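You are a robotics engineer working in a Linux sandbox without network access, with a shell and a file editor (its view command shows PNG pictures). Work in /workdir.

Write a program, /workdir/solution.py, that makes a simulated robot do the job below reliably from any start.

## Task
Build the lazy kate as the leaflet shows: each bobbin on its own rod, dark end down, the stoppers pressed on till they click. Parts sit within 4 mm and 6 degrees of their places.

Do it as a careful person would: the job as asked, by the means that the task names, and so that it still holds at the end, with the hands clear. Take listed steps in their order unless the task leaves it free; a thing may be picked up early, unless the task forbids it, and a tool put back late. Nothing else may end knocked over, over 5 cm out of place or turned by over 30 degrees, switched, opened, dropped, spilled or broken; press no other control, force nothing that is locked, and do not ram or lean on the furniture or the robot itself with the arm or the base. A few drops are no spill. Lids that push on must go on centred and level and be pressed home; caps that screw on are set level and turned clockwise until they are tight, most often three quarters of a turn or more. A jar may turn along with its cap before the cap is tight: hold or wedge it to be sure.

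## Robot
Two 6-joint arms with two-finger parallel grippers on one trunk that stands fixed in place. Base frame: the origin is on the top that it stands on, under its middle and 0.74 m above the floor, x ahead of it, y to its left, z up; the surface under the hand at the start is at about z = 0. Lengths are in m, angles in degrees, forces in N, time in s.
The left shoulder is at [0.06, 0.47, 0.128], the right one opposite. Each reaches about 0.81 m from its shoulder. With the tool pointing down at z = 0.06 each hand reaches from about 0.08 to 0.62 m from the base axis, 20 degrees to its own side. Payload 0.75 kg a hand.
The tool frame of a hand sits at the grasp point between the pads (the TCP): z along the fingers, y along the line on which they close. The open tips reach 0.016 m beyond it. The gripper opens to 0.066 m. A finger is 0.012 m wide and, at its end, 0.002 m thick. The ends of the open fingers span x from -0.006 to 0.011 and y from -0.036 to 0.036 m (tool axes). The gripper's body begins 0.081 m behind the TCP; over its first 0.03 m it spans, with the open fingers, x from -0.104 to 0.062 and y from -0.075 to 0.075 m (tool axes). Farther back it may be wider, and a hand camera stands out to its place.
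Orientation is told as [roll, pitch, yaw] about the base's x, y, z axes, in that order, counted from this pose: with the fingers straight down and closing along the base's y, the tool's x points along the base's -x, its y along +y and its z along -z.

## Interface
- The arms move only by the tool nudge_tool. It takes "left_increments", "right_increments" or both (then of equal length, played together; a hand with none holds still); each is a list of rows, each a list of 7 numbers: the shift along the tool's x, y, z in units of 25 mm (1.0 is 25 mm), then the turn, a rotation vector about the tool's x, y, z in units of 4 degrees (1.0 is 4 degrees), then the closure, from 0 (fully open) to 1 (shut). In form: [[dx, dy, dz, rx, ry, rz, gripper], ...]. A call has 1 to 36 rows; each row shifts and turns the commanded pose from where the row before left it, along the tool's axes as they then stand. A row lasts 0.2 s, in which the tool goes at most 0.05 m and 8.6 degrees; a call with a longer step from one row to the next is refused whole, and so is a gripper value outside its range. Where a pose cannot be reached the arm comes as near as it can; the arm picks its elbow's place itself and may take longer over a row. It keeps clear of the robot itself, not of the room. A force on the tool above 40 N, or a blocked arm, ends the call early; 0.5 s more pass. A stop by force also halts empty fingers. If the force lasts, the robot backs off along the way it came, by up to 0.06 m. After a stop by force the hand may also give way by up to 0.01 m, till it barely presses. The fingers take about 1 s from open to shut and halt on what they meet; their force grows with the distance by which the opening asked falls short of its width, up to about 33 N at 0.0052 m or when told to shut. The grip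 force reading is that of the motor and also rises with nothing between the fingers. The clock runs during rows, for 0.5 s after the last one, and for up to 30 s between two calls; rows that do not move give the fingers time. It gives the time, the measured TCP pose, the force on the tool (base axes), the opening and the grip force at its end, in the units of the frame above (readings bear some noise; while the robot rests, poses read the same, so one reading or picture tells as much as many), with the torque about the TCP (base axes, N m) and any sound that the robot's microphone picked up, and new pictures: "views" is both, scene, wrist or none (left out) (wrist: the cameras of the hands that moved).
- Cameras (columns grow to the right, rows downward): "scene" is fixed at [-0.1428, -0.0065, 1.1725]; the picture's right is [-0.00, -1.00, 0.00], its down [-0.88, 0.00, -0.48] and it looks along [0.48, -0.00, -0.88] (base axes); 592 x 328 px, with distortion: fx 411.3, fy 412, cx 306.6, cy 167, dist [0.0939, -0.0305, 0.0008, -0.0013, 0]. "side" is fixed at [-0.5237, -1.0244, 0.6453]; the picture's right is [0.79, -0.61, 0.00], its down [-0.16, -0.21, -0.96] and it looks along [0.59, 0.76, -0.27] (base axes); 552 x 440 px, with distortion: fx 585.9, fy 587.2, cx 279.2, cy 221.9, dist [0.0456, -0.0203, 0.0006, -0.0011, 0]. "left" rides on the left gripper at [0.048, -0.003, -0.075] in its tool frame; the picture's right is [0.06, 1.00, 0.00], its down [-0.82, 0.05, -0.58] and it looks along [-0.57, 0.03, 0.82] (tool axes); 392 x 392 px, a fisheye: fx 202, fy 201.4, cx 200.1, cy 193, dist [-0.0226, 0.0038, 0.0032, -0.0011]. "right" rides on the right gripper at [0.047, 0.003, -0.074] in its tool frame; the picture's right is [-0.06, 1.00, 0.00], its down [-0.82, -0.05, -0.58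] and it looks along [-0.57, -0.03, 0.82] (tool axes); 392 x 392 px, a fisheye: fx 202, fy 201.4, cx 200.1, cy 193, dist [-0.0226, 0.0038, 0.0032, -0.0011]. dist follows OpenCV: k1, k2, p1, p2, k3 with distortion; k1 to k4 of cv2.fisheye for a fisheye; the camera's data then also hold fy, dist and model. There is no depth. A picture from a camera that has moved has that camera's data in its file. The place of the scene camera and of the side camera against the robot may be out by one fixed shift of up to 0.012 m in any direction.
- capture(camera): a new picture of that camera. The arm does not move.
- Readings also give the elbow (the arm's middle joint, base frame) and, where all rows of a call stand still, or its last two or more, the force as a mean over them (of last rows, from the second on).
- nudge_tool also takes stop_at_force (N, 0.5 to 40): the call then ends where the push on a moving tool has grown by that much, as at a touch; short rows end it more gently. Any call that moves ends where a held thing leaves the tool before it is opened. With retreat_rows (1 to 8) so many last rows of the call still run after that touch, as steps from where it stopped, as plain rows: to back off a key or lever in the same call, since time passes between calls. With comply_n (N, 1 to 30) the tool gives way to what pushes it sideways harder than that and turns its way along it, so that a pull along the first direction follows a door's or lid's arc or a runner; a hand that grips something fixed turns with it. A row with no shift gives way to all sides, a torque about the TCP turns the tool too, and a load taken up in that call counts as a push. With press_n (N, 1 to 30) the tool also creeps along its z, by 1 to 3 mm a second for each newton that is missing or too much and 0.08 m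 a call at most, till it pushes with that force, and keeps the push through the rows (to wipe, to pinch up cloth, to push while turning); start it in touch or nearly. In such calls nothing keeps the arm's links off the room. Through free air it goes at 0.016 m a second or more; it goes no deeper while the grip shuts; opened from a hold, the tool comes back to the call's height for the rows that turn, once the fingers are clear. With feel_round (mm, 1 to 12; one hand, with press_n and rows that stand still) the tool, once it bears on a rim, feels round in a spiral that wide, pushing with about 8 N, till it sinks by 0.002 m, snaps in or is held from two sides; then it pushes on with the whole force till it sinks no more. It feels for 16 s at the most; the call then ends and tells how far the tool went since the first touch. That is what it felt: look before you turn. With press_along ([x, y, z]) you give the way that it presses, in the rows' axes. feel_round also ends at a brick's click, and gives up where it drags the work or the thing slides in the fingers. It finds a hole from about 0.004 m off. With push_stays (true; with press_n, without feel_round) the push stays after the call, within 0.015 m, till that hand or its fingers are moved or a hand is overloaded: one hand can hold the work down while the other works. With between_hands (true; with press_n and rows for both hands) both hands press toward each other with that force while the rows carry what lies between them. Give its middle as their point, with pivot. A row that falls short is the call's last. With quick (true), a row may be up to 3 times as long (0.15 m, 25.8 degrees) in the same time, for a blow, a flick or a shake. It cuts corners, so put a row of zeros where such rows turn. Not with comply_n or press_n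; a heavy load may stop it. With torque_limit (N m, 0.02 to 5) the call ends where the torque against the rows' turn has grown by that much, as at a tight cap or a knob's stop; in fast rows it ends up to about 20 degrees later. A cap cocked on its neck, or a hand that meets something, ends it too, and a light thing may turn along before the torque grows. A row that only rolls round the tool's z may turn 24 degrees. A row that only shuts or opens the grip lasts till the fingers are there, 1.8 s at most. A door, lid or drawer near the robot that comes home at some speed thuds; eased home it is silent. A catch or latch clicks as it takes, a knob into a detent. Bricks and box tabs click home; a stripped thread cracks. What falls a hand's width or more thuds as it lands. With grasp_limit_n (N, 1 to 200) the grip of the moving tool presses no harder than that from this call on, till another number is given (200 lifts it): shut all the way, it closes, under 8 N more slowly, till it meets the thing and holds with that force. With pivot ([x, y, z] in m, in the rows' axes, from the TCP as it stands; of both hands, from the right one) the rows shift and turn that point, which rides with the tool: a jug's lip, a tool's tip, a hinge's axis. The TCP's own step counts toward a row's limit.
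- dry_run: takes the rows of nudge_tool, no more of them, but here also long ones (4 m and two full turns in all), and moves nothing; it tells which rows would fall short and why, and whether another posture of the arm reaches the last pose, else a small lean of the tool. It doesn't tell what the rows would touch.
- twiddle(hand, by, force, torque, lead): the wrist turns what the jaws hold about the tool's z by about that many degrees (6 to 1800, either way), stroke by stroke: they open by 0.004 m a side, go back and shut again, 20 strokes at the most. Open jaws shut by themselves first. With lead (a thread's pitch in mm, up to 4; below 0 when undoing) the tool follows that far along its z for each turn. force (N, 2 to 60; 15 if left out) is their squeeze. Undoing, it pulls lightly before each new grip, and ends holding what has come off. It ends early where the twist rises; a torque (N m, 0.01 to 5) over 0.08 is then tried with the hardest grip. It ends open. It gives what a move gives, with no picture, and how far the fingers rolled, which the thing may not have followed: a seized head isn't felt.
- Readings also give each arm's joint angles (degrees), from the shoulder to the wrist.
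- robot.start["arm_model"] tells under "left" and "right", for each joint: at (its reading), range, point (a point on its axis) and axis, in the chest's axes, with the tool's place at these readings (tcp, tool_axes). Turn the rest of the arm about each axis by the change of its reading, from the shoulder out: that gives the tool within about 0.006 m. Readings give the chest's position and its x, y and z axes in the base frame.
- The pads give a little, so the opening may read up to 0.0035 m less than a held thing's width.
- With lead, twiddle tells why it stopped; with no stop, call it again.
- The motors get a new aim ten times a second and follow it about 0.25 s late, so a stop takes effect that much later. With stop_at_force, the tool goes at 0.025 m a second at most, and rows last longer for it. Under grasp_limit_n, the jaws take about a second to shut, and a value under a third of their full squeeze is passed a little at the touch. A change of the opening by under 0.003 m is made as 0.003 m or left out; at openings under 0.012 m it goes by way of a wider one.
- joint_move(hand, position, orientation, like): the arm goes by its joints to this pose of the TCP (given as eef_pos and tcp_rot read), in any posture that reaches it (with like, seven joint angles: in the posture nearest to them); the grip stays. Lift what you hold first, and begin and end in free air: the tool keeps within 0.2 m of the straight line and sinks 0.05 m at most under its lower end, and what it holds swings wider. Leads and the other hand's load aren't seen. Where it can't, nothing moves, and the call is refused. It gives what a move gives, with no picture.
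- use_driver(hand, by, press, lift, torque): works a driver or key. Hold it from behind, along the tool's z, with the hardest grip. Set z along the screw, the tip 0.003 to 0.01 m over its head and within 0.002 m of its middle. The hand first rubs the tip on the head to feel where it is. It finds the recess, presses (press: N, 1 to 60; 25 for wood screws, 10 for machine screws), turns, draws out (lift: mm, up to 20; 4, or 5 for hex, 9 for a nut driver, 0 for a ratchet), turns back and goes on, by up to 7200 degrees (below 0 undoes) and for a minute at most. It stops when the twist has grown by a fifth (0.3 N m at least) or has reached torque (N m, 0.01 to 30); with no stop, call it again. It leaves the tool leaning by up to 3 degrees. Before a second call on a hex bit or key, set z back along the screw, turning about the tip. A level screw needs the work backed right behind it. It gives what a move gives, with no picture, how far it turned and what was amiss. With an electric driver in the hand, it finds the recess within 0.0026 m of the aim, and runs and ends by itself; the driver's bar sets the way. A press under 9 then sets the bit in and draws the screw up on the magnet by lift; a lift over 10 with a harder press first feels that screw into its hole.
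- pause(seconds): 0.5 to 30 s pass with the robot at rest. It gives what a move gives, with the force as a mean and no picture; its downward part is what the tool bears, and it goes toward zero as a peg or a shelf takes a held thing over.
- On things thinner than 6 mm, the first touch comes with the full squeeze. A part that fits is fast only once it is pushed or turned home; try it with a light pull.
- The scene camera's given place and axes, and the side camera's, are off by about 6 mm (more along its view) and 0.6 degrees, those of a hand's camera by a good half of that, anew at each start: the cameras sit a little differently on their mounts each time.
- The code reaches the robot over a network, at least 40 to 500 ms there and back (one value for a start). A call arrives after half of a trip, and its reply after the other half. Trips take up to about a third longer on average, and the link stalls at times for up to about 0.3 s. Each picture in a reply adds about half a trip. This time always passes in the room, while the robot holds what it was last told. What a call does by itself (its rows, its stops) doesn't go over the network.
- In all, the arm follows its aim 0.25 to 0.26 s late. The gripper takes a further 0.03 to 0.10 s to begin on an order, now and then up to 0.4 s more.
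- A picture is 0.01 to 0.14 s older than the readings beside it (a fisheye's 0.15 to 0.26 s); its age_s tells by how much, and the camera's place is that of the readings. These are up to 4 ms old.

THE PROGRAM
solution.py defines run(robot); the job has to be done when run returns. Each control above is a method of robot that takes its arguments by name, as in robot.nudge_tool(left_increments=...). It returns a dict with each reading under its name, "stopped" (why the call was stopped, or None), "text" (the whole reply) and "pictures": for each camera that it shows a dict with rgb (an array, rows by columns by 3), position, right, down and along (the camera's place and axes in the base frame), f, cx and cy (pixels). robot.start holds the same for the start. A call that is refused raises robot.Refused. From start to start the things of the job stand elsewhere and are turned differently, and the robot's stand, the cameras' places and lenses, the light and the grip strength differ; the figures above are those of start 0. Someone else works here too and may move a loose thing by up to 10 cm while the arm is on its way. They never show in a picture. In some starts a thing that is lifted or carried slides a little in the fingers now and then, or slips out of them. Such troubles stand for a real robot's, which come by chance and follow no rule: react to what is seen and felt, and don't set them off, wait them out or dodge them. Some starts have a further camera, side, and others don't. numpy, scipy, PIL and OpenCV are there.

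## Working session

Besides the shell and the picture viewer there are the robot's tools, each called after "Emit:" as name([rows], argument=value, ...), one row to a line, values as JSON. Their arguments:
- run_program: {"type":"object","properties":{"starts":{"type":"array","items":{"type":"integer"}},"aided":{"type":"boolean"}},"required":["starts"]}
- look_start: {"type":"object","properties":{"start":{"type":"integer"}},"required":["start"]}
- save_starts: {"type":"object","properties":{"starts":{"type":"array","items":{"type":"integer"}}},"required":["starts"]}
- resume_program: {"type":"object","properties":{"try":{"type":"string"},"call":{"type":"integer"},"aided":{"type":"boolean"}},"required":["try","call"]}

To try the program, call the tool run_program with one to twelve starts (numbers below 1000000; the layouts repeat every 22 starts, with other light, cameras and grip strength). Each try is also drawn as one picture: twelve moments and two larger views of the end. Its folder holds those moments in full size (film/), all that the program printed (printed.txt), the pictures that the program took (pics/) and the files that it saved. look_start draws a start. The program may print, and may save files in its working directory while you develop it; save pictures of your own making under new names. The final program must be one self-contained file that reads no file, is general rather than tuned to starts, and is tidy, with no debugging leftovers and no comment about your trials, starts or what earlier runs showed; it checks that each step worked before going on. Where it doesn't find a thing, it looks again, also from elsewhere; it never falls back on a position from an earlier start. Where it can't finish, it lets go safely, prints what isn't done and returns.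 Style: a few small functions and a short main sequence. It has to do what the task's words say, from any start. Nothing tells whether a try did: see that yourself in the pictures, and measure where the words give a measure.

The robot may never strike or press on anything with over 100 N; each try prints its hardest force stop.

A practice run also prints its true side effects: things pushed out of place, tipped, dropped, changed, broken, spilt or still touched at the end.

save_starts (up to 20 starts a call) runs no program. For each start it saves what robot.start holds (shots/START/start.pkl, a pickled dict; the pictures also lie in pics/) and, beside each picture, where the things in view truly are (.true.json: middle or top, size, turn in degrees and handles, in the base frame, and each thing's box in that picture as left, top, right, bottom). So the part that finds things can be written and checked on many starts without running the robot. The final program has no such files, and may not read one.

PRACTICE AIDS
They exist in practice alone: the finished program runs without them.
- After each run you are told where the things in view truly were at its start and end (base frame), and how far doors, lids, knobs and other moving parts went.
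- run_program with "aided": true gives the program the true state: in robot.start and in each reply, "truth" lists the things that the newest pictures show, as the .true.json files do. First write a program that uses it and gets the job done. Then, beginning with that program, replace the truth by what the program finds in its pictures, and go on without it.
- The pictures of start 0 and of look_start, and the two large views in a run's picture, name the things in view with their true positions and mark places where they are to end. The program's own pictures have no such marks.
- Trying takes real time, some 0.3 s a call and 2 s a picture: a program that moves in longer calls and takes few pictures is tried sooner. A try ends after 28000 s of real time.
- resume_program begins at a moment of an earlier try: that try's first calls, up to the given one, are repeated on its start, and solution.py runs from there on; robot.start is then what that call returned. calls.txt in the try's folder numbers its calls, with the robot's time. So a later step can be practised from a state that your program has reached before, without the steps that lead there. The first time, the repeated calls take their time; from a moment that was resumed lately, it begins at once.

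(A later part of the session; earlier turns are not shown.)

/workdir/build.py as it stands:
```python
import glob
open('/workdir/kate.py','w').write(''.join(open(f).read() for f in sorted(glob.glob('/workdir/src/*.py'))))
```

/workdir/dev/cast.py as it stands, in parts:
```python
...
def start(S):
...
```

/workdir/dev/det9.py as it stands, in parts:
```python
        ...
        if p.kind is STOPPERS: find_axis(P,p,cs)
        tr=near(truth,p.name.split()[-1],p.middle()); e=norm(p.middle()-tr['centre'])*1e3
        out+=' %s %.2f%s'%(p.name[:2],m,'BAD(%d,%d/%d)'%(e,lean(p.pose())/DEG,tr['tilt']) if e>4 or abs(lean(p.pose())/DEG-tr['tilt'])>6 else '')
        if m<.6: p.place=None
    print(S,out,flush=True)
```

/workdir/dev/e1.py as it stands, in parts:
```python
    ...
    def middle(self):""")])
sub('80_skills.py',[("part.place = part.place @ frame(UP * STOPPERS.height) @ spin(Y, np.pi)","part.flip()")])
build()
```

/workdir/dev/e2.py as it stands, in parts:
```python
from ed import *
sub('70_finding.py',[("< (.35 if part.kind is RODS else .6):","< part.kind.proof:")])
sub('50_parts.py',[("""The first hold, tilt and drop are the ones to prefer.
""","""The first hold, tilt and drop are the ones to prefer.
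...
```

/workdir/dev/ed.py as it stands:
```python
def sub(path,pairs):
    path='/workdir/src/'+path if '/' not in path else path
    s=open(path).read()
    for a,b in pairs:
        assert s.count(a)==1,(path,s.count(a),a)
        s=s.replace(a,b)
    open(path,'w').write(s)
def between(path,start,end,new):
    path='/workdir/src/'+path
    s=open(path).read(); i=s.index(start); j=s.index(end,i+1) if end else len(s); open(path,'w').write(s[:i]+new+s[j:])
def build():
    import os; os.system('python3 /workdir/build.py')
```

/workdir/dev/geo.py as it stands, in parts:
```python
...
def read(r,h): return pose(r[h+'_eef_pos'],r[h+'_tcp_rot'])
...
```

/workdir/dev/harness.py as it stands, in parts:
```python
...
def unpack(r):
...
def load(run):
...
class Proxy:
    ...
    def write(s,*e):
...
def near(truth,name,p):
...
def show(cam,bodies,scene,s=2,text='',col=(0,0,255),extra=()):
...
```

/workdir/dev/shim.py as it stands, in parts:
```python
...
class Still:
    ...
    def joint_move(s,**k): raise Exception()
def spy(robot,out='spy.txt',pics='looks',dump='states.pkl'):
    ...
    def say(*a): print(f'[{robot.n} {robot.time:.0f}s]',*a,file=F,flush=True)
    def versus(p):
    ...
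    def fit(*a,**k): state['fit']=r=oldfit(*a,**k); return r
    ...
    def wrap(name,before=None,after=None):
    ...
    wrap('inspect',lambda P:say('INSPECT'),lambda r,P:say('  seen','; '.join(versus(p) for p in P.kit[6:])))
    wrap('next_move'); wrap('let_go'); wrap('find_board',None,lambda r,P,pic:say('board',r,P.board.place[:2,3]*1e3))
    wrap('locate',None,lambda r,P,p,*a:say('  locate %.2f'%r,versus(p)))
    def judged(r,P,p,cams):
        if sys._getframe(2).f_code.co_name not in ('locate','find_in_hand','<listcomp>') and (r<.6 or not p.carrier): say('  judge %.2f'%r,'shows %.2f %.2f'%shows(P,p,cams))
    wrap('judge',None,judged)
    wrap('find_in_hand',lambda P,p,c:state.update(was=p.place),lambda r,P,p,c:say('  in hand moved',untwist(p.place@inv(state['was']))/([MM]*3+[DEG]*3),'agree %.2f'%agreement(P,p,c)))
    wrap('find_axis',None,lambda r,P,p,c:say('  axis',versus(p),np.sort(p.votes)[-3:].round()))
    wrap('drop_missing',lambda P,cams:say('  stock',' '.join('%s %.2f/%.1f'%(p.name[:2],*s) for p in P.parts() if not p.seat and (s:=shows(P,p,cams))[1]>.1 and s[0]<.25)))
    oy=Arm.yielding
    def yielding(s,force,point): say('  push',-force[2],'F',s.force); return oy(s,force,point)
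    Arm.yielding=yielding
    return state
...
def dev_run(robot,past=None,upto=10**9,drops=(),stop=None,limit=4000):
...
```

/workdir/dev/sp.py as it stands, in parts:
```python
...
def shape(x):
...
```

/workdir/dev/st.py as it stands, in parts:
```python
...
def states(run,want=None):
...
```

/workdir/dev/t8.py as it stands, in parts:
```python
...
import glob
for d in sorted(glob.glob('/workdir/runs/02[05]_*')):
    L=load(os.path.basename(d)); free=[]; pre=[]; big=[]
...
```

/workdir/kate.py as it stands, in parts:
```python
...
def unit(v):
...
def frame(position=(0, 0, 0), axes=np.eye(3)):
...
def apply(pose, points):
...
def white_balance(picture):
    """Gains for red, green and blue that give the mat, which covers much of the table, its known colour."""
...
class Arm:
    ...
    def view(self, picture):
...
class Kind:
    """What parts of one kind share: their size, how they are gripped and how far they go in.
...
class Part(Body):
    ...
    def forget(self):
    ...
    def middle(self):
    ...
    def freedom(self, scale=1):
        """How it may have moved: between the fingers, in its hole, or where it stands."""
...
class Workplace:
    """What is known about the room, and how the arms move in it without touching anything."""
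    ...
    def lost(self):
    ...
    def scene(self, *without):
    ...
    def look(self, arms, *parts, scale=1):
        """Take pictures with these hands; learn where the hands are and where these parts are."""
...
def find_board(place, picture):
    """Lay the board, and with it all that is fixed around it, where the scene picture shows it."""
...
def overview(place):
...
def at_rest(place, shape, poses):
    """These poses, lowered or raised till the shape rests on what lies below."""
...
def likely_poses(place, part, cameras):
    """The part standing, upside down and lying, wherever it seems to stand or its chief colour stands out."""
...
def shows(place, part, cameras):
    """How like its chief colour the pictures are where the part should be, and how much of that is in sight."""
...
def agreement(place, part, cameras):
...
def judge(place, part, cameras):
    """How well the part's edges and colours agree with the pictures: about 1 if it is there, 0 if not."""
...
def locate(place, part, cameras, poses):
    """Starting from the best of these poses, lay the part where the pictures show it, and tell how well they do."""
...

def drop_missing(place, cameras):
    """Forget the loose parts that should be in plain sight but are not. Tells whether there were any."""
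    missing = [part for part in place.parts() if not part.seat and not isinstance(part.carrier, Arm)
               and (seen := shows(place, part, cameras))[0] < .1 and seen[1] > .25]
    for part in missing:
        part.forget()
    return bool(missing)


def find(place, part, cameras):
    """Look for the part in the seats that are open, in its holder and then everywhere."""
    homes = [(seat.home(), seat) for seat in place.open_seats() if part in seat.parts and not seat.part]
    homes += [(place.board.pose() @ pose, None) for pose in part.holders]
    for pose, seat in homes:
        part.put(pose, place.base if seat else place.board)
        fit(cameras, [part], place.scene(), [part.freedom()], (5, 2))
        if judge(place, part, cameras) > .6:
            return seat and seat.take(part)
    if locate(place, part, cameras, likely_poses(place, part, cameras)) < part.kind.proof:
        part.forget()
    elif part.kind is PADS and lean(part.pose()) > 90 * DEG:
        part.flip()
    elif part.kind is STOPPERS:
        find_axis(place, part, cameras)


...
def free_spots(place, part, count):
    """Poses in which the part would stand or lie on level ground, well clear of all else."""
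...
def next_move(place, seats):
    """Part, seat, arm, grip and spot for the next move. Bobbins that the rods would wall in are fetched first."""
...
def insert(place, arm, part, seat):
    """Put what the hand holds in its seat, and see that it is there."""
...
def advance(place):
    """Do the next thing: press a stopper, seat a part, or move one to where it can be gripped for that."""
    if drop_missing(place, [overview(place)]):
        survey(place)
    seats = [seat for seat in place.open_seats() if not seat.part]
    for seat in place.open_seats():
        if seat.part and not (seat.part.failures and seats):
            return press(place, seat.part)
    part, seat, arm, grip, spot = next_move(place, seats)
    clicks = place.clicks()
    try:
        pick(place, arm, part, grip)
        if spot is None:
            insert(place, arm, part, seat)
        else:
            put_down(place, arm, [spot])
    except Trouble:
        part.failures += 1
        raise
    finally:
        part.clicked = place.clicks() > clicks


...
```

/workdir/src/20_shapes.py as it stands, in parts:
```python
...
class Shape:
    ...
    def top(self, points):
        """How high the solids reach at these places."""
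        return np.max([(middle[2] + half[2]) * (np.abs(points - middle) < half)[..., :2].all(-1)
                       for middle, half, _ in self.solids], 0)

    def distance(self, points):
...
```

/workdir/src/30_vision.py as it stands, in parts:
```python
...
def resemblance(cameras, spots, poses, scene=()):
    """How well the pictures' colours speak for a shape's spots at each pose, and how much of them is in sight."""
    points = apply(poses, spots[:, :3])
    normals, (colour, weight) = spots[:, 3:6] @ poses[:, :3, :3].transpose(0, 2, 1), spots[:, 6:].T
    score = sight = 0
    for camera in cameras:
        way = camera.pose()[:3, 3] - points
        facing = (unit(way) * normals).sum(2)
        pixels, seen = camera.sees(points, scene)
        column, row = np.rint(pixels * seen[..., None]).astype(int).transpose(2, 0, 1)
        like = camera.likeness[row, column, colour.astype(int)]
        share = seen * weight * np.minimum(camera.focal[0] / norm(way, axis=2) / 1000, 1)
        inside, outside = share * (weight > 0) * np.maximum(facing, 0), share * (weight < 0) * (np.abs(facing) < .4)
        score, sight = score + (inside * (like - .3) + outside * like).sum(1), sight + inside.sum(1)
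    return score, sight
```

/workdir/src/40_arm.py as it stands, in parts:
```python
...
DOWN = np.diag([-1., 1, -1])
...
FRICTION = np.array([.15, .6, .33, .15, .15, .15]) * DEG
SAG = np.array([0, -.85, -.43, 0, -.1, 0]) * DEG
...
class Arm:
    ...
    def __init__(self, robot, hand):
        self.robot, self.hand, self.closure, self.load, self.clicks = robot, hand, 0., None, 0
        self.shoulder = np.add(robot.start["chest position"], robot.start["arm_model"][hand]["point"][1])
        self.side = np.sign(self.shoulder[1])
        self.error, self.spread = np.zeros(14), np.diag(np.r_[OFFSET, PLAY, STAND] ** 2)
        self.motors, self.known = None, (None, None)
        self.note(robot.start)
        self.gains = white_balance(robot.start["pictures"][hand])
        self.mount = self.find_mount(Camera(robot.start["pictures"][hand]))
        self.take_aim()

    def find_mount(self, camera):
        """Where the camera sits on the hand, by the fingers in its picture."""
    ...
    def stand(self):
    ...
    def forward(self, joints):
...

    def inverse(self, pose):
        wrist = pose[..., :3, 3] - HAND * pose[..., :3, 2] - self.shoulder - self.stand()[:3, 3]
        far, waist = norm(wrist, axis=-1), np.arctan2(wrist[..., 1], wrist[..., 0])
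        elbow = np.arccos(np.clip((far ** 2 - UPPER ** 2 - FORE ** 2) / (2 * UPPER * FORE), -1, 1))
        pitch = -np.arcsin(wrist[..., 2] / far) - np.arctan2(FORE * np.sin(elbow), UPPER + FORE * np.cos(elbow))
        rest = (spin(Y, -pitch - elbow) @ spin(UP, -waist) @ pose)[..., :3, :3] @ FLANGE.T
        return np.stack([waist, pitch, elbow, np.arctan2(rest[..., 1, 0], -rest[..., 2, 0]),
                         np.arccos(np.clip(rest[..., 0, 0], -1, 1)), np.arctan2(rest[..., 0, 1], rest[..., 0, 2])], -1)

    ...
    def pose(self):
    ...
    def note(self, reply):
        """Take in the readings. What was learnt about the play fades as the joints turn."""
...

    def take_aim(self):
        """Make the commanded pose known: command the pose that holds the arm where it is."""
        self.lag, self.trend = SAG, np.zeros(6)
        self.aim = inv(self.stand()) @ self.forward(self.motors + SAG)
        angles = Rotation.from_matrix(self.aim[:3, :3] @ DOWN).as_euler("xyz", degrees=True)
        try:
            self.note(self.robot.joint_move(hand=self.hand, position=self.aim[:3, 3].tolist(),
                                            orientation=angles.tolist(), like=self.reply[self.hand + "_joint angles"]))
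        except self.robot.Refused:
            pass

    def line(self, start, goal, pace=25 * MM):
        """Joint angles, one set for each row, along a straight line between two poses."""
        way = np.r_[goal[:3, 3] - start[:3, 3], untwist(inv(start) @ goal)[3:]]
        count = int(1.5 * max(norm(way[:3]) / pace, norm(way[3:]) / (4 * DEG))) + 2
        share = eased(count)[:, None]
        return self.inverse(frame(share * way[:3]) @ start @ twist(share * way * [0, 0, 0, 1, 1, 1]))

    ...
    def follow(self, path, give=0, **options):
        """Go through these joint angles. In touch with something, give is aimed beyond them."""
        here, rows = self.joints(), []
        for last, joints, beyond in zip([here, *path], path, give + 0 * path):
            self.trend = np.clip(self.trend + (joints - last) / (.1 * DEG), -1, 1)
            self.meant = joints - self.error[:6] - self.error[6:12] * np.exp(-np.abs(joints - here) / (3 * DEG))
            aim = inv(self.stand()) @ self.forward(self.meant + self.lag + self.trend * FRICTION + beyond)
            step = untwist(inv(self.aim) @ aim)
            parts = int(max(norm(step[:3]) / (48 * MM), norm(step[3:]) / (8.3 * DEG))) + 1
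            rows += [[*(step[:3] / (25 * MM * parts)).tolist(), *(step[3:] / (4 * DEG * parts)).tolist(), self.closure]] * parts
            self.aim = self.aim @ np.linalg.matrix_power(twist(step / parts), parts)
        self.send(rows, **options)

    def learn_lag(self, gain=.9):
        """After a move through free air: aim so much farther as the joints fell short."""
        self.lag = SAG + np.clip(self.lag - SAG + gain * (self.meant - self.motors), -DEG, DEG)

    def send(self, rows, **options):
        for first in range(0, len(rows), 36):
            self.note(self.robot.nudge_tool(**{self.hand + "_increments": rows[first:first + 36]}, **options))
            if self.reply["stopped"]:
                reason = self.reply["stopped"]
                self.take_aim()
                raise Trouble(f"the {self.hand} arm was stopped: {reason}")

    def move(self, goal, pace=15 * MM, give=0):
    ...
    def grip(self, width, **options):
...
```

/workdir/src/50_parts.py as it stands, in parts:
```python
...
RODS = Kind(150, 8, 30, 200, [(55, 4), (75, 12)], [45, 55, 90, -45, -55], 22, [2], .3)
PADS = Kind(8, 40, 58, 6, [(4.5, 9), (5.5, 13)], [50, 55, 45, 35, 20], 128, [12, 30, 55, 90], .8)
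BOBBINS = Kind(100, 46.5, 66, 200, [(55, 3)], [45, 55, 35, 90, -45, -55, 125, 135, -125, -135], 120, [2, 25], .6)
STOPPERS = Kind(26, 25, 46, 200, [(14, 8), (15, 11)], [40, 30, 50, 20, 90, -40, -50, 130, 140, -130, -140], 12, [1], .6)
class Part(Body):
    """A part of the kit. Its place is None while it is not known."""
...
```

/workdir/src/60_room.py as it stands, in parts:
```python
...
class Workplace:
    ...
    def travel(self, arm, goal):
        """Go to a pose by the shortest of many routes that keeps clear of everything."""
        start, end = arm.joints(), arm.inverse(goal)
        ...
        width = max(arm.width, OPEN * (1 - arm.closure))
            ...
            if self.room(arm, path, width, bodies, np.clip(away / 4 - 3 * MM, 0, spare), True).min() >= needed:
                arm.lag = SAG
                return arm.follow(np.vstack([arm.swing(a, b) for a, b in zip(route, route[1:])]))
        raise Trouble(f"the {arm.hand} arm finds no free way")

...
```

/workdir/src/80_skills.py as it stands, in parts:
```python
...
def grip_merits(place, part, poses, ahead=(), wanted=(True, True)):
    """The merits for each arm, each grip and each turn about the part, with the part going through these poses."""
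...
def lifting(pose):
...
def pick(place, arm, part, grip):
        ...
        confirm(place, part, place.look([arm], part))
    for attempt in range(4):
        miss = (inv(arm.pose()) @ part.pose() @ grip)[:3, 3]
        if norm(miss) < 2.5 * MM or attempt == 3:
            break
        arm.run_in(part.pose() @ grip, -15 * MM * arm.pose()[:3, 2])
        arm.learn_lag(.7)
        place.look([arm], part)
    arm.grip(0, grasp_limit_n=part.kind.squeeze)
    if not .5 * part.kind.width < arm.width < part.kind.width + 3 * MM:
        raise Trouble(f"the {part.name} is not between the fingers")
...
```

View /workdir/v/a.jpg

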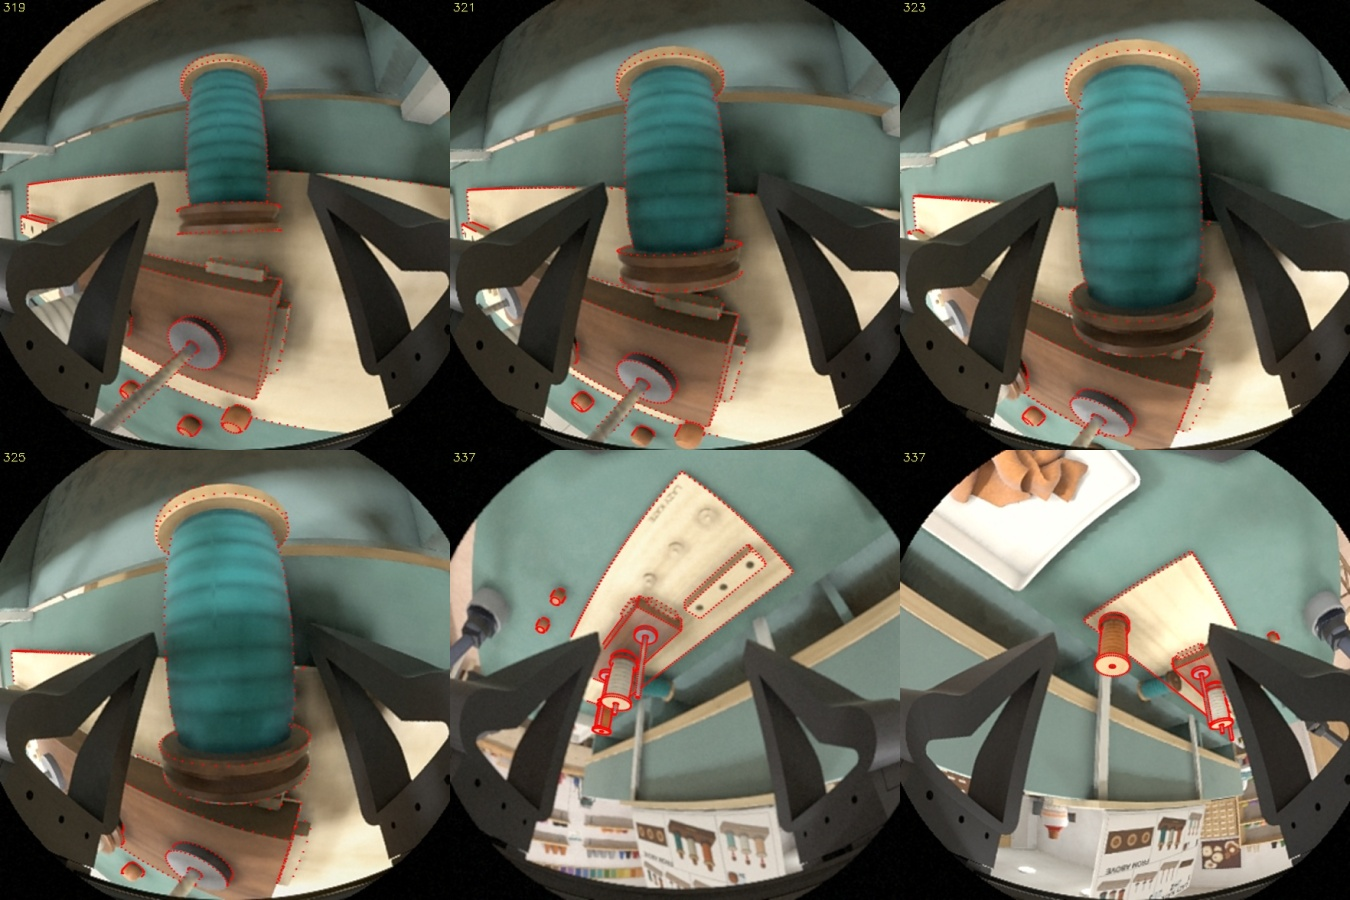

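```bash
cd /workdir/dev; cat > e3.py <<'E'
from ed import *
sub('30_vision.py',[('''how much of them is in sight."""
    points = apply(poses''','''how much of them is in sight."""
    if len(poses) > 1000:
        return np.hstack([resemblance(cameras, spots, half, scene) for half in np.array_split(poses, 2)])
    points = apply(poses''')])
between('40_arm.py','    def take_aim(self):','    def line(self','''    def take_aim(self):
        """Make the commanded pose known anew: command the pose that holds the arm where it is."""
        aim = self.command(self.motors + SAG)
        angles = Rotation.from_matrix(aim[:3, :3] @ DOWN).as_euler("xyz", degrees=True)
        with contextlib.suppress(self.robot.Refused):
            self.note(self.robot.joint_move(hand=self.hand, position=aim[:3, 3].tolist(), orientation=angles.tolist(),
                                            like=self.reply[self.hand + "_joint angles"]))
            self.aim = aim
        self.lag, self.trend = SAG, np.zeros(6)

''')
sub('40_arm.py',[("""        self.take_aim()

    def find_mount""","""        self.aim = self.command(self.motors + SAG)

    def find_mount"""),
("""    def inverse(self, pose):""","""    def command(self, motors):
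        return inv(self.stand()) @ self.forward(motors)

    def inverse(self, pose):"""),
("aim = inv(self.stand()) @ self.forward(self.meant + self.lag + self.trend * FRICTION + beyond)","aim = self.command(self.meant + self.lag + self.trend * FRICTION + beyond)"),
('''    def learn_lag(self, gain=.9):
        """After a move through free air: aim so much farther as the joints fell short."""
        self.lag = SAG + np.clip(self.lag - SAG + gain * (self.meant - self.motors), -DEG, DEG)
''','''    def touches(self):
        return norm(self.force) > 12

    def learn_lag(self, gain=.9):
        """After a move through free air: aim so much farther as the joints fell short."""
        if not self.touches():
            self.lag = SAG + np.clip(self.lag - SAG + gain * (self.meant - self.motors), -2 * DEG, 2 * DEG)
'''),
("""                reason = self.reply["stopped"]
                self.take_aim()""","""                reason, self.aim = self.reply["stopped"], self.command(self.motors)
                self.take_aim()""")])
sub('60_room.py',[("""                arm.lag = SAG
                return""","""                arm.take_aim()
                return""")])
sub('80_skills.py',[("""    for attempt in range(4):
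        miss = (inv(arm.pose()) @ part.pose() @ grip)[:3, 3]
        if norm(miss) < 2.5 * MM or attempt == 3:
            break
""","""    for _ in range(3):
        if arm.touches() or norm((inv(arm.pose()) @ part.pose() @ grip)[:3, 3]) < 2.5 * MM:
            break
"""),
("""    arm.grip(0, grasp_limit_n=part.kind.squeeze)
""","""    if arm.touches():
        arm.move(frame(unit(arm.force) * 1.5 * MM) @ arm.pose())
    miss = (inv(arm.pose()) @ part.pose() @ grip)[:3, 3]
    arm.grip(0, grasp_limit_n=part.kind.squeeze)
""")])
build()
E
python3 e3.py; cat > t1.py <<'E'
from st import *
np.set_printoptions(precision=2)
for lo in (345,430):
    n,P,arms,parts,k,shots,truth=next(states('025_start102',lambda n:n>=lo))
    b=P.kit[7]; seat=P.steps[2][1]; print(n,b.name,b.middle()-P.board.place[:3,3])
    T=[45,55,35,90,-45,-55,125,135,-125,-135,-90,70,110,-70,-110,145,-145,-35]
    for holds in ([(55,3)],[(55,10)],[(38,8)],[(72,8)]):
        b.kind=Kind(100,46.5,66,200,holds,T,120,[2,25],.6); P.least=-1
        here=grip_merits(P,b,lifting(b.pose())).max(2); print(holds,{t:round(float(x),1) for t,x in zip(T,here.max(0)) if x>-.5})
E
OMP_NUM_THREADS=1 timeout 200 python3 t1.py
```

```text
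347 teal bobbin [ 0.12 -0.08  0.03]
[(55, 3)] {125: -0.3}
[(55, 10)] {125: 0.2, -110: -0.1}
[(38, 8)] {125: 0.6, -110: 0.6}
[(72, 8)] {110: 0.4, -110: 0.3}
431 teal bobbin [ 0.12 -0.08  0.03]
[(55, 3)] {125: -0.2}
[(55, 10)] {125: 0.3, -110: -0.1}
[(38, 8)] {125: 0.6, 135: -0.5, -110: 0.6}
[(72, 8)] {110: 0.4, -110: 0.3}
```

```bash
cd /workdir/dev; cat > e4.py <<'E'
from ed import *
sub('50_parts.py',[("[(55, 3)], [45, 55, 35, 90, -45, -55, 125, 135, -125, -135], 120, [2, 25], .6)","[(55, 3), (38, 8)], [45, 55, 35, 90, -45, -55, 110, 125, 135, -110, -125, -135],\n               120, [2, 25], .6)")])
build()
E
python3 e4.py; cat > mem.py <<'E'
from st import *
import tracemalloc,resource
def meas(name,f):
    tracemalloc.start(); t=time.time(); r=f(); print(name,'%.0f MB %.1f s'%(tracemalloc.get_traced_memory()[1]/1e6,time.time()-t),'rss',resource.getrusage(0).ru_maxrss//1000); tracemalloc.stop(); return r
print('rss',resource.getrusage(0).ru_maxrss//1000)
R=Still(5); P=meas('init',lambda:Workplace(R)); meas('board',lambda:find_board(P,R.start['pictures']['scene']))
n,P,arms,parts,k,shots,truth=next(states('025_start102',lambda n:n>=330)); Arm.camera=lambda a:a.view(shots[a]); cams=meas('look',lambda:P.look(arms))
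for p in (P.kit[7],Part('rod',RODS,ROD),Part('stopper',STOPPERS,STOPPER)):
    poses=meas('likely '+p.name,lambda:likely_poses(P,p,cams)); meas('locate',lambda:locate(P,p,cams,poses))
n,P,arms,parts,k,shots,truth=next(states('025_start102',lambda n:n>=430))
meas('spots',lambda:free_spots(P,P.kit[7],120)); r=meas('next',lambda:next_move(P,[P.steps[2][1]])); print(P.least,r[2].hand,r[4] is None,np.degrees(np.arccos(-r[3][2,2])))
E
OMP_NUM_THREADS=1 timeout 400 python3 mem.py
```

```text
rss 80
init 13 MB 0.2 s rss 106
board 42 MB 1.9 s rss 140
look 23 MB 1.0 s rss 140
likely teal bobbin 126 MB 0.7 s rss 246
locate 15 MB 1.1 s rss 246
likely rod 58 MB 1.0 s rss 246
locate 15 MB 1.0 s rss 246
likely stopper 15 MB 0.2 s rss 246
locate 13 MB 0.8 s rss 246
spots 182 MB 0.9 s rss 351
next 182 MB 12.6 s rss 351
1 right False 110.0
```

```bash
cd /workdir/dev; cat > e5.py <<'E'
from ed import *
sub('20_shapes.py',[("""        return np.max([(middle[2] + half[2]) * (np.abs(points - middle) < half)[..., :2].all(-1)
                       for middle, half, _ in self.solids], 0)
""","""        height = np.zeros(points.shape[:-1])
        for (x, y, z), half, _ in self.solids:
            over = (np.abs(points[..., 0] - x) < half[0]) & (np.abs(points[..., 1] - y) < half[1])
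            height[over] = np.maximum(height[over], z + half[2])
        return height
""")])
build()
E
python3 e5.py; OMP_NUM_THREADS=1 timeout 400 python3 mem.py | grep "likely\|spots"; cat moves.py; timeout 400 python3 res.py 025 | grep -v "no part\|SURVEY\|between" | cut -c1-150
```

```text
likely teal bobbin 58 MB 0.6 s rss 178
likely rod 24 MB 0.8 s rss 178
likely stopper 6 MB 0.2 s rss 178
spots 67 MB 0.4 s rss 219
"""things that jump while no hand is near"""
from harness import *
import glob
def moves(run):
    L=load(run); last={}; out=[]; hands=None; names=('bobbin','stopper','rod','pad','base','board')
    for n,(nm,k,r) in enumerate(L):
        if not isinstance(r,dict): continue
        if 'left_eef_pos' in r: hands=np.array([r['left_eef_pos'],r['right_eef_pos']]); t=r['time']
        if r.get('stopped'): out.append(f'  {n} STOP {r["stopped"][:90]}')
        if r.get('heard'): out.append(f'  {n} heard {r["heard"]}')
        if not r.get('pictures'): continue
        for name in names:
            now=[np.array(x['centre']) for x in r.get('truth',[]) if name in x['name']]
            old=last.setdefault(name,[])
            for c in now:
                if not old or min(np.linalg.norm(c-o) for o in old)>.012:
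                    d=np.linalg.norm(hands-c,axis=1).min()
                    if n>8 and d>.075: out.append(f'  {n} t{t:.0f} {name} new at {c*1e3} hand {d*1e3:.0f} mm away')
                    old.append(c)
    return out
if __name__=='__main__':
  for d in sorted(glob.glob(f'/workdir/runs/{sys.argv[1]}*')):
    print(os.path.basename(d)); print('\n'.join(moves(d+'/log.pkl')[:int(sys.argv[2])]))
025_start102 Not done: the right teal bobbin, the right stopper, the midd | picks 11 puts 1 looks 136
    [291 673s] TROUBLE in carry INJECTED drop of bobbin
    [329 797s] TROUBLE in pick the right arm was stopped: stopped in row 10 (right hand): the held thing left the tool; the commanded pose is now the 
     295 t684 bobbin new at [452. -26.  31.] hand 490 mm away
     328 STOP stopped in row 10 (right hand): the held thing left the tool; the commanded pose is now th
     336 t816 bobbin new at [440.  -9.  31.] hand 495 mm away
025_start104 The lazy kate is built. | picks 15 puts 3 looks 186
025_start71 The lazy kate is built. | picks 14 puts 2 looks 171
025_start76 The lazy kate is built. | picks 13 puts 1 looks 168
025_start81 The lazy kate is built. | picks 13 puts 1 looks 173
025_start82 The lazy kate is built. | picks 16 puts 3 looks 191
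    [548 1215s] TROUBLE in pick the right arm was stopped: stopped in row 1 (right hand): the force on the tool passed its limit at 51 N (the readings
     547 STOP stopped in row 1 (right hand): the force on the tool passed its limit at 51 N (the reading
025_start84 The lazy kate is built. | picks 14 puts 2 looks 174
025_start86 Not done: the right felt pad, the middle felt pad, the left  | picks 17 puts 3 looks 260
    [534 1250s] TROUBLE in insert the felt pad does not go in
    [535 1253s] TROUBLE in carry the left arm finds no free way
     548 t1304 pad new at [179. 360.   4.] hand 99 mm away
025_start88 The lazy kate is built. | picks 15 puts 1 looks 172
    [289 764s] TROUBLE in carry INJECTED drop of bobbin
    [421 1109s] TROUBLE in carry INJECTED drop of stopper
     288 heard thud
     293 t775 bobbin new at [ 339. -135.   52.] hand 359 mm away
     420 heard thud
     427 t1124 stopper new at [181. 107.  13.] hand 369 mm away
025_start89 Not done: the left stopper. | picks 15 puts 1 looks 289
    [350 849s] TROUBLE in carry INJECTED drop of bobbin
    [481 1144s] TROUBLE in carry INJECTED drop of stopper
     354 t859 bobbin new at [155.  64.  28.] hand 416 mm away
     480 heard thud
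     481 heard thud, thud
     487 t1159 stopper new at [ 278. -216. -727.] hand 1016 mm away
025_start94 Not done: the middle grey bobbin, the right stopper, the mid | picks 10 puts 0 looks 260
    [303 729s] TROUBLE in pick the grey bobbin is not where it should be
    [331 803s] TROUBLE in carry INJECTED drop of bobbin
     29 t90 bobbin new at [ 311. -191.   59.] hand 120 mm away
     330 heard thud
     335 t815 bobbin new at [562.  55.  -9.] hand 539 mm away
025_start95  | picks 0 puts 0 looks 0
```

```bash
cd /workdir/dev; cat > ov.py <<'E'
from st import *
import glob
np.set_printoptions(precision=2)
R_=np.random.default_rng(1); rows=[]
for d in sorted(glob.glob('/workdir/runs/02[045]_*'))[int(sys.argv[1])::2]:
    run=os.path.basename(d)
    if run[-2:] in('60','95'): continue
    L=load(run); caps=[n for n,e in enumerate(L[:300]) if e[0]=='capture'][2::2][:4]; pics={n:L[n][2] for n in caps}; first=L[0][2]; del L
    gains=white_balance(unpack(first)['pictures']['scene'])
    for n,P,arms,parts,k,shots,truth in states(run,lambda n:n<310):
        c=[m for m in caps if m<n]
        if not c: continue
        caps=[m for m in caps if m>n]
        class R: capture=staticmethod(lambda camera:unpack(pics[c[-1]]))
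        P.robot=R; P.gains=gains; cam=overview(P)
        for p in P.parts():
            if p.kind is not BOBBINS or p.seat or p.carrier: continue
            tr=near(truth,'bobbin',p.middle()); there=norm(p.middle()-tr['centre']-(P.board.place[:3,3]-(.325,.02+.05*(P.board.place[1,3]>.045),0)))<.02
            old=p.place
            for fake in (0,1):
                if fake:
                    for _ in range(30):
                        a=R_.uniform(0,6.3); q=at_rest(P,p.shape,(frame((.09*np.cos(a),.09*np.sin(a),0))@old)[None])[0]
                        if gap(P.scene(p)[1:],(q@frame(UP*.03))[None,:3,3])[0]>.03 and q[0,3]<.47: break
                    p.place=q
                s=shows(P,p,[cam]); j=judge(P,p,[cam]); a=agreement(P,p,[cam]); p.place=old
                rows.append((run[-3:],n,p.name[:2],int(there and not fake),j,a,*s,fake))
        if not caps: break
pickle.dump(rows,open(f'/tmp/ov{sys.argv[1]}.pkl','wb'))
E
export OMP_NUM_THREADS=1; timeout 550 python3 ov.py 0 & timeout 550 python3 ov.py 1; wait; cat > ov2.py <<'E'
import pickle,numpy as np
np.set_printoptions(precision=2,suppress=True,linewidth=200)
rows=pickle.load(open('/tmp/ov0.pkl','rb'))+pickle.load(open('/tmp/ov1.pkl','rb'))
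for c in ('gr','te','or'):
    for t in (1,0):
        A=np.array([r[4:8] for r in rows if r[2]==c and r[3]==t and r[7]>.12]); print(c,t,len(A),*[n+str(np.percentile(A[:,i],[0,5,50,95,100])) for i,n in enumerate(('judge','agree','shows','sight'))])
print([ (r[0],r[1],r[2],*np.round(r[4:8],2).tolist()) for r in rows if not r[3] and not r[8]])
E
python3 ov2.py
```

```text
gr 1 3 judge[0.79 0.79 0.82 0.88 0.89] agree[0.55 0.55 0.55 0.58 0.59] shows[0.58 0.58 0.63 0.69 0.7 ] sight[0.17 0.17 0.2  0.2  0.21]
gr 0 2 judge[-0.12 -0.12 -0.1  -0.08 -0.08] agree[0.01 0.02 0.02 0.03 0.03] shows[0.21 0.21 0.26 0.3  0.31] sight[0.17 0.17 0.19 0.2  0.2 ]
te 1 1 judge[0.57 0.57 0.57 0.57 0.57] agree[0.55 0.55 0.55 0.55 0.55] shows[0.51 0.51 0.51 0.51 0.51] sight[0.15 0.15 0.15 0.15 0.15]
te 0 1 judge[-0.04 -0.04 -0.04 -0.04 -0.04] agree[0.09 0.09 0.09 0.09 0.09] shows[0.08 0.08 0.08 0.08 0.08] sight[0.14 0.14 0.14 0.14 0.14]
or 1 7 judge[0.81 0.84 0.93 1.1  1.11] agree[0.6  0.62 0.69 0.8  0.81] shows[0.59 0.6  0.63 0.67 0.68] sight[0.12 0.12 0.21 0.21 0.21]
or 0 5 judge[-0.08 -0.08 -0.05 -0.04 -0.04] agree[0.02 0.02 0.04 0.09 0.1 ] shows[0.06 0.06 0.06 0.09 0.09] sight[0.12 0.12 0.22 0.22 0.22]
[('t66', 81, 'gr', -0.57, 0.1, 0.4, 0.03), ('t66', 139, 'gr', -0.58, 0.08, 0.42, 0.03), ('t66', 183, 'gr', -0.66, 0.11, 0.42, 0.03), ('t72', 115, 'gr', -0.4, 0.01, 0.36, 0.01), ('t72', 168, 'gr', -0.52, 0.08, 0.39, 0.06), ('t72', 204, 'gr', -0.51, 0.08, 0.4, 0.06), ('t94', 143, 'gr', -0.47, 0.1, 0.38, 0.02), ('t94', 218, 'gr', -0.38, 0.09, 0.38, 0.02), ('t94', 303, 'gr', -0.48, 0.08, 0.4, 0.02)]
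```

```bash
cd /workdir/dev; python3 - <<'E'
s=open('ov.py').read()
s=s.replace("if p.kind is not BOBBINS or p.seat or p.carrier: continue","if p.seat or isinstance(p.carrier,Arm): continue")
s=s.replace("tr=near(truth,'bobbin',p.middle()); there","tr=near(truth,p.name.split()[-1],p.middle())\n            if not tr: continue\n            there")
s=s.replace("p.place=q\n","p.put(q,p.carrier)\n").replace("@old)[None]","@p.pose())[None]")
s=s.replace("a=agreement(P,p,[cam]); p.place=old","cnt,a=fit([cam],[p],P.scene(),[p.freedom(.2)],[2],0); cnt/=max(1,fit([cam],[p],[p],[p.freedom(.2)],[2],0)[0]) if 0 else 1; s=(s[0],cnt); p.place=old")
open('ov.py','w').write(s)
E
export OMP_NUM_THREADS=1; timeout 550 python3 ov.py 0 & timeout 550 python3 ov.py 1; wait; cat > ov2.py <<'E'
import pickle,numpy as np
np.set_printoptions(precision=2,suppress=True,linewidth=200)
rows=pickle.load(open('/tmp/ov0.pkl','rb'))+pickle.load(open('/tmp/ov1.pkl','rb'))
for c in ('gr','te','or','st','fe','ro'):
    for t in (1,0):
        A=np.array([r[4:8] for r in rows if r[2]==c and r[3]==t and r[7]>5]); print(c,t,len(A),*[n+str(np.percentile(A[:,i],[0,5,50,95,100])) for i,n in enumerate(('judge','agree','shows','count')) if i!=2])
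print([ (r[0],r[1],r[2],*np.round(r[4:8],2).tolist()) for r in rows if not r[3] and not r[8]][:14])
E
python3 ov2.py
```

```text
gr 1 97 judge[-0.16  0.05  0.54  0.79  0.89] agree[0.1  0.34 0.76 0.97 0.98] count[ 9.  48.4 72.  94.2 98. ]
gr 0 114 judge[-0.76 -0.69 -0.41 -0.12 -0.  ] agree[0.   0.   0.04 0.15 0.17] count[  6.    40.2   74.5   94.35 100.  ]
te 1 101 judge[-0.12  0.11  0.79  1.    1.1 ] agree[0.02 0.3  0.83 0.92 0.97] count[21. 35. 72. 88. 92.]
te 0 103 judge[-0.59 -0.49 -0.07  0.1   0.16] agree[0.   0.   0.04 0.12 0.18] count[ 7.  22.5 72.  87.9 93. ]
or 1 106 judge[-0.12  0.02  0.87  1.1   1.14] agree[0.   0.2  0.82 0.91 0.96] count[ 6. 30. 75. 96. 98.]
or 0 106 judge[-0.12 -0.11 -0.04  0.06  0.13] agree[0.   0.   0.04 0.12 0.2 ] count[ 8.  41.5 74.  95.  97. ]
st 1 228 judge[-0.05  0.55  0.81  1.02  1.29] agree[0.   0.48 0.73 0.96 0.97] count[ 6.  8.  9. 17. 26.]
st 0 222 judge[-0.26 -0.07 -0.06 -0.03 -0.  ] agree[0.   0.   0.01 0.12 0.23] count[ 6.    8.    9.   16.95 22.  ]
fe 1 239 judge[0.19 0.8  1.11 1.21 1.26] agree[0.42 0.62 0.74 0.82 0.9 ] count[ 6. 21. 32. 38. 43.]
fe 0 223 judge[-0.26 -0.06 -0.04  0.01  0.13] agree[0.   0.   0.06 0.24 0.45] count[ 7.  21.1 32.  39.  45. ]
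ro 1 116 judge[-0.73 -0.56 -0.22  0.05  0.57] agree[0.23 0.41 0.58 0.72 0.78] count[ 6.   13.75 23.   30.25 36.  ]
ro 0 115 judge[-0.8  -0.65 -0.27 -0.11 -0.03] agree[0.   0.   0.03 0.14 0.18] count[ 7.  13.7 26.  33.  36. ]
[('t66', 81, 'gr', -0.56, 0.1, 0.4, 73.0), ('t66', 139, 'gr', -0.58, 0.08, 0.42, 73.0), ('t66', 183, 'gr', -0.66, 0.11, 0.42, 73.0), ('t72', 115, 'gr', -0.4, 0.01, 0.36, 47.0), ('t72', 168, 'gr', -0.52, 0.08, 0.39, 76.0), ('t72', 204, 'gr', -0.51, 0.08, 0.4, 76.0), ('t94', 143, 'gr', -0.47, 0.1, 0.38, 74.0), ('t94', 218, 'gr', -0.38, 0.09, 0.38, 74.0), ('t94', 303, 'gr', -0.48, 0.08, 0.4, 74.0)]
```

```bash
cd /workdir/dev; cat > ov3.py <<'E'
from st import *
import glob
R_=np.random.default_rng(1); rows=[]
for d in sorted(glob.glob('/workdir/runs/02[05]_*'))[int(sys.argv[1])::2]:
    run=os.path.basename(d)
    if run[-2:] in('60','95','86'): continue
    for n,P,arms,parts,k,shots,truth in states(run,lambda n:n<520):
        if not(k.get('scale')==2 or (len(arms)==2 and not parts)) or n<12: continue
        Arm.camera=lambda a:a.view(shots[a]); cams=P.look(arms,*parts,**k)
        for p in P.parts():
            if p.seat or isinstance(p.carrier,Arm): continue
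            tr=near(truth,p.name.split()[-1],p.middle())
            if not tr: continue
            there=norm(p.middle()-tr['centre']-(P.board.place[:3,3]-(.325,.02+.05*(P.board.place[1,3]>.045),0)))<.02
            old=p.place
            for fake in (0,1):
                if fake:
                    for _ in range(30):
                        a=R_.uniform(0,6.3); q=at_rest(P,p.shape,(frame((.07*np.cos(a),.07*np.sin(a),0))@p.pose())[None])[0]
                        if gap(P.scene(p)[1:],(q@frame(UP*.03))[None,:3,3])[0]>.03 and q[0,3]<.47: break
                    p.put(q,p.carrier)
                s=shows(P,p,cams); cnt,a=fit(cams,[p],P.scene(),[p.freedom(.2)],[2],0); j=judge(P,p,cams) if cnt else 0; p.place=old
                rows.append((run[-3:],n,p.name[:2],int(there and not fake),j,a,*s,cnt,fake))
pickle.dump(rows,open(f'/tmp/oh{sys.argv[1]}.pkl','wb'))
E
export OMP_NUM_THREADS=1; timeout 570 python3 ov3.py 0 & timeout 570 python3 ov3.py 1; wait; cat > ov4.py <<'E'
import pickle,numpy as np
rows=pickle.load(open('/tmp/oh0.pkl','rb'))+pickle.load(open('/tmp/oh1.pkl','rb'))
for c in ('gr','te','or','st','fe','ro'):
    for t in (1,0):
        j,a,like,sight,cnt=np.array([r[4:9] for r in rows if r[2]==c and r[3]==t and r[8]>0]).T
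        old=(like<.1)&(sight>.25)
        print(c,t,len(j),'old',old.sum(),*['n%d,m%.2f,j%.1f: %d(+%d)'%(N,M,J,(new:=(cnt>N)&(a<M)&(j<J)).sum(),(old&~new).sum()) for N,M,J in((5,.2,.1),(20,.2,.1),(20,.25,.05),(40,.25,.05))])
E
python3 ov4.py
```

```text
gr 1 68 old 0 n5,m0.20,j0.1: 0(+0) n20,m0.20,j0.1: 0(+0) n20,m0.25,j0.1: 0(+0) n40,m0.25,j0.1: 0(+0)
gr 0 71 old 4 n5,m0.20,j0.1: 54(+0) n20,m0.20,j0.1: 51(+0) n20,m0.25,j0.1: 46(+0) n40,m0.25,j0.1: 36(+0)
te 1 107 old 0 n5,m0.20,j0.1: 0(+0) n20,m0.20,j0.1: 0(+0) n20,m0.25,j0.1: 0(+0) n40,m0.25,j0.1: 0(+0)
te 0 102 old 16 n5,m0.20,j0.1: 84(+2) n20,m0.20,j0.1: 77(+2) n20,m0.25,j0.1: 76(+2) n40,m0.25,j0.1: 68(+3)
or 1 112 old 0 n5,m0.20,j0.1: 0(+0) n20,m0.20,j0.1: 0(+0) n20,m0.25,j0.1: 0(+0) n40,m0.25,j0.1: 0(+0)
or 0 130 old 68 n5,m0.20,j0.1: 107(+4) n20,m0.20,j0.1: 98(+4) n20,m0.25,j0.1: 99(+3) n40,m0.25,j0.1: 92(+3)
st 1 349 old 0 n5,m0.20,j0.1: 2(+0) n20,m0.20,j0.1: 1(+0) n20,m0.25,j0.1: 0(+0) n40,m0.25,j0.1: 0(+0)
st 0 372 old 248 n5,m0.20,j0.1: 318(+14) n20,m0.20,j0.1: 245(+38) n20,m0.25,j0.1: 244(+36) n40,m0.25,j0.1: 91(+163)
fe 1 296 old 0 n5,m0.20,j0.1: 0(+0) n20,m0.20,j0.1: 0(+0) n20,m0.25,j0.1: 0(+0) n40,m0.25,j0.1: 0(+0)
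fe 0 225 old 140 n5,m0.20,j0.1: 210(+0) n20,m0.20,j0.1: 191(+0) n20,m0.25,j0.1: 200(+0) n40,m0.25,j0.1: 189(+1)
ro 1 134 old 0 n5,m0.20,j0.1: 0(+0) n20,m0.20,j0.1: 0(+0) n20,m0.25,j0.1: 0(+0) n40,m0.25,j0.1: 0(+0)
ro 0 138 old 17 n5,m0.20,j0.1: 119(+0) n20,m0.20,j0.1: 116(+0) n20,m0.25,j0.1: 118(+0) n40,m0.25,j0.1: 97(+1)
```

```bash
cd /workdir/dev; cat > e6.py <<'E'
from ed import *
between('70_finding.py','def drop_missing','def find(place','''def is_gone(place, part, cameras):
    """Whether the part should be in sight, but neither its edges nor its colours show."""
    believed = part.place
    count, match = fit(cameras, [part], place.scene(), [part.freedom(.2)], [2], 0)
    gone = count > 5 and match < .2 and judge(place, part, cameras) < .1
    part.place = believed
    return gone


def missing(place, cameras):
    return [part for part in place.parts() if not part.seat and is_gone(place, part, cameras)]


def drop_missing(place, cameras):
    """Forget the loose parts that are gone, and tell whether there were any."""
    gone = missing(place, cameras)
    for part in gone:
        part.forget()
    return bool(gone)


''')
sub('90_main.py',[("    if drop_missing(place, [overview(place)]):","    if place.lost() or missing(place, [overview(place)]):")])
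sub('/workdir/dev/shim.py',[("""    wrap('drop_missing',lambda P,cams:say('  stock',' '.join('%s %.2f/%.1f'%(p.name[:2],*s) for p in P.parts() if not p.seat and (s:=shows(P,p,cams))[1]>.1 and s[0]<.25)))""",
"""    wrap('missing',None,lambda r,P,cams:r and say('  MISSING',len(cams),[versus(p) for p in r]))"""),("'find_in_hand','<listcomp>')","'find_in_hand','is_gone','<listcomp>')")])
build()
E
python3 e6.py; grep -n "def advance" -A8 ../kate.py; grep -n "shows(" ../kate.py
```

```text
1426:def advance(place):
1427-    """Do the next thing: press a stopper, seat a part, or move one to where it can be gripped for that."""
1428-    if place.lost() or missing(place, [overview(place)]):
1429-        survey(place)
1430-    seats = [seat for seat in place.open_seats() if not seat.part]
1431-    for seat in place.open_seats():
1432-        if seat.part and not (seat.part.failures and seats):
1433-            return press(place, seat.part)
1434-    part, seat, arm, grip, spot = next_move(place, seats)
1016:def shows(place, part, cameras):
1030:    return (match * min(1, sight / .25) + 1.5 * score / (sight + .3)) * min(1, shows(place, part, cameras)[0] / .2)
1097:        weight = shows(place, stopper, [camera])[1] * camera.focal[0] / norm(camera.pose()[:3, 3] - middle)
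```

```bash
cd /workdir/dev; python3 -c "
from ed import *
sub('90_main.py',[('if place.lost() or missing(','if missing(')]); build()"; cd ..; cat > solution.py <<'E'
import sys, shutil; sys.path.insert(0,'/workdir/dev')
from shim import dev_run
shutil.copy('/workdir/kate.py','kate_used.py')
def run(robot): dev_run(robot,limit=2600)
E
cp kate.py kate_026.py; python3 -m pyflakes kate.py 2>/dev/null; rm -rf runs/01[4-9]_*/looks runs/01[4-9]_*/pics; cd dev; OMP_NUM_THREADS=1 timeout 100 python3 mem.py | tail -2
```

```text
next 67 MB 12.0 s rss 212
1 right False 110.0
```

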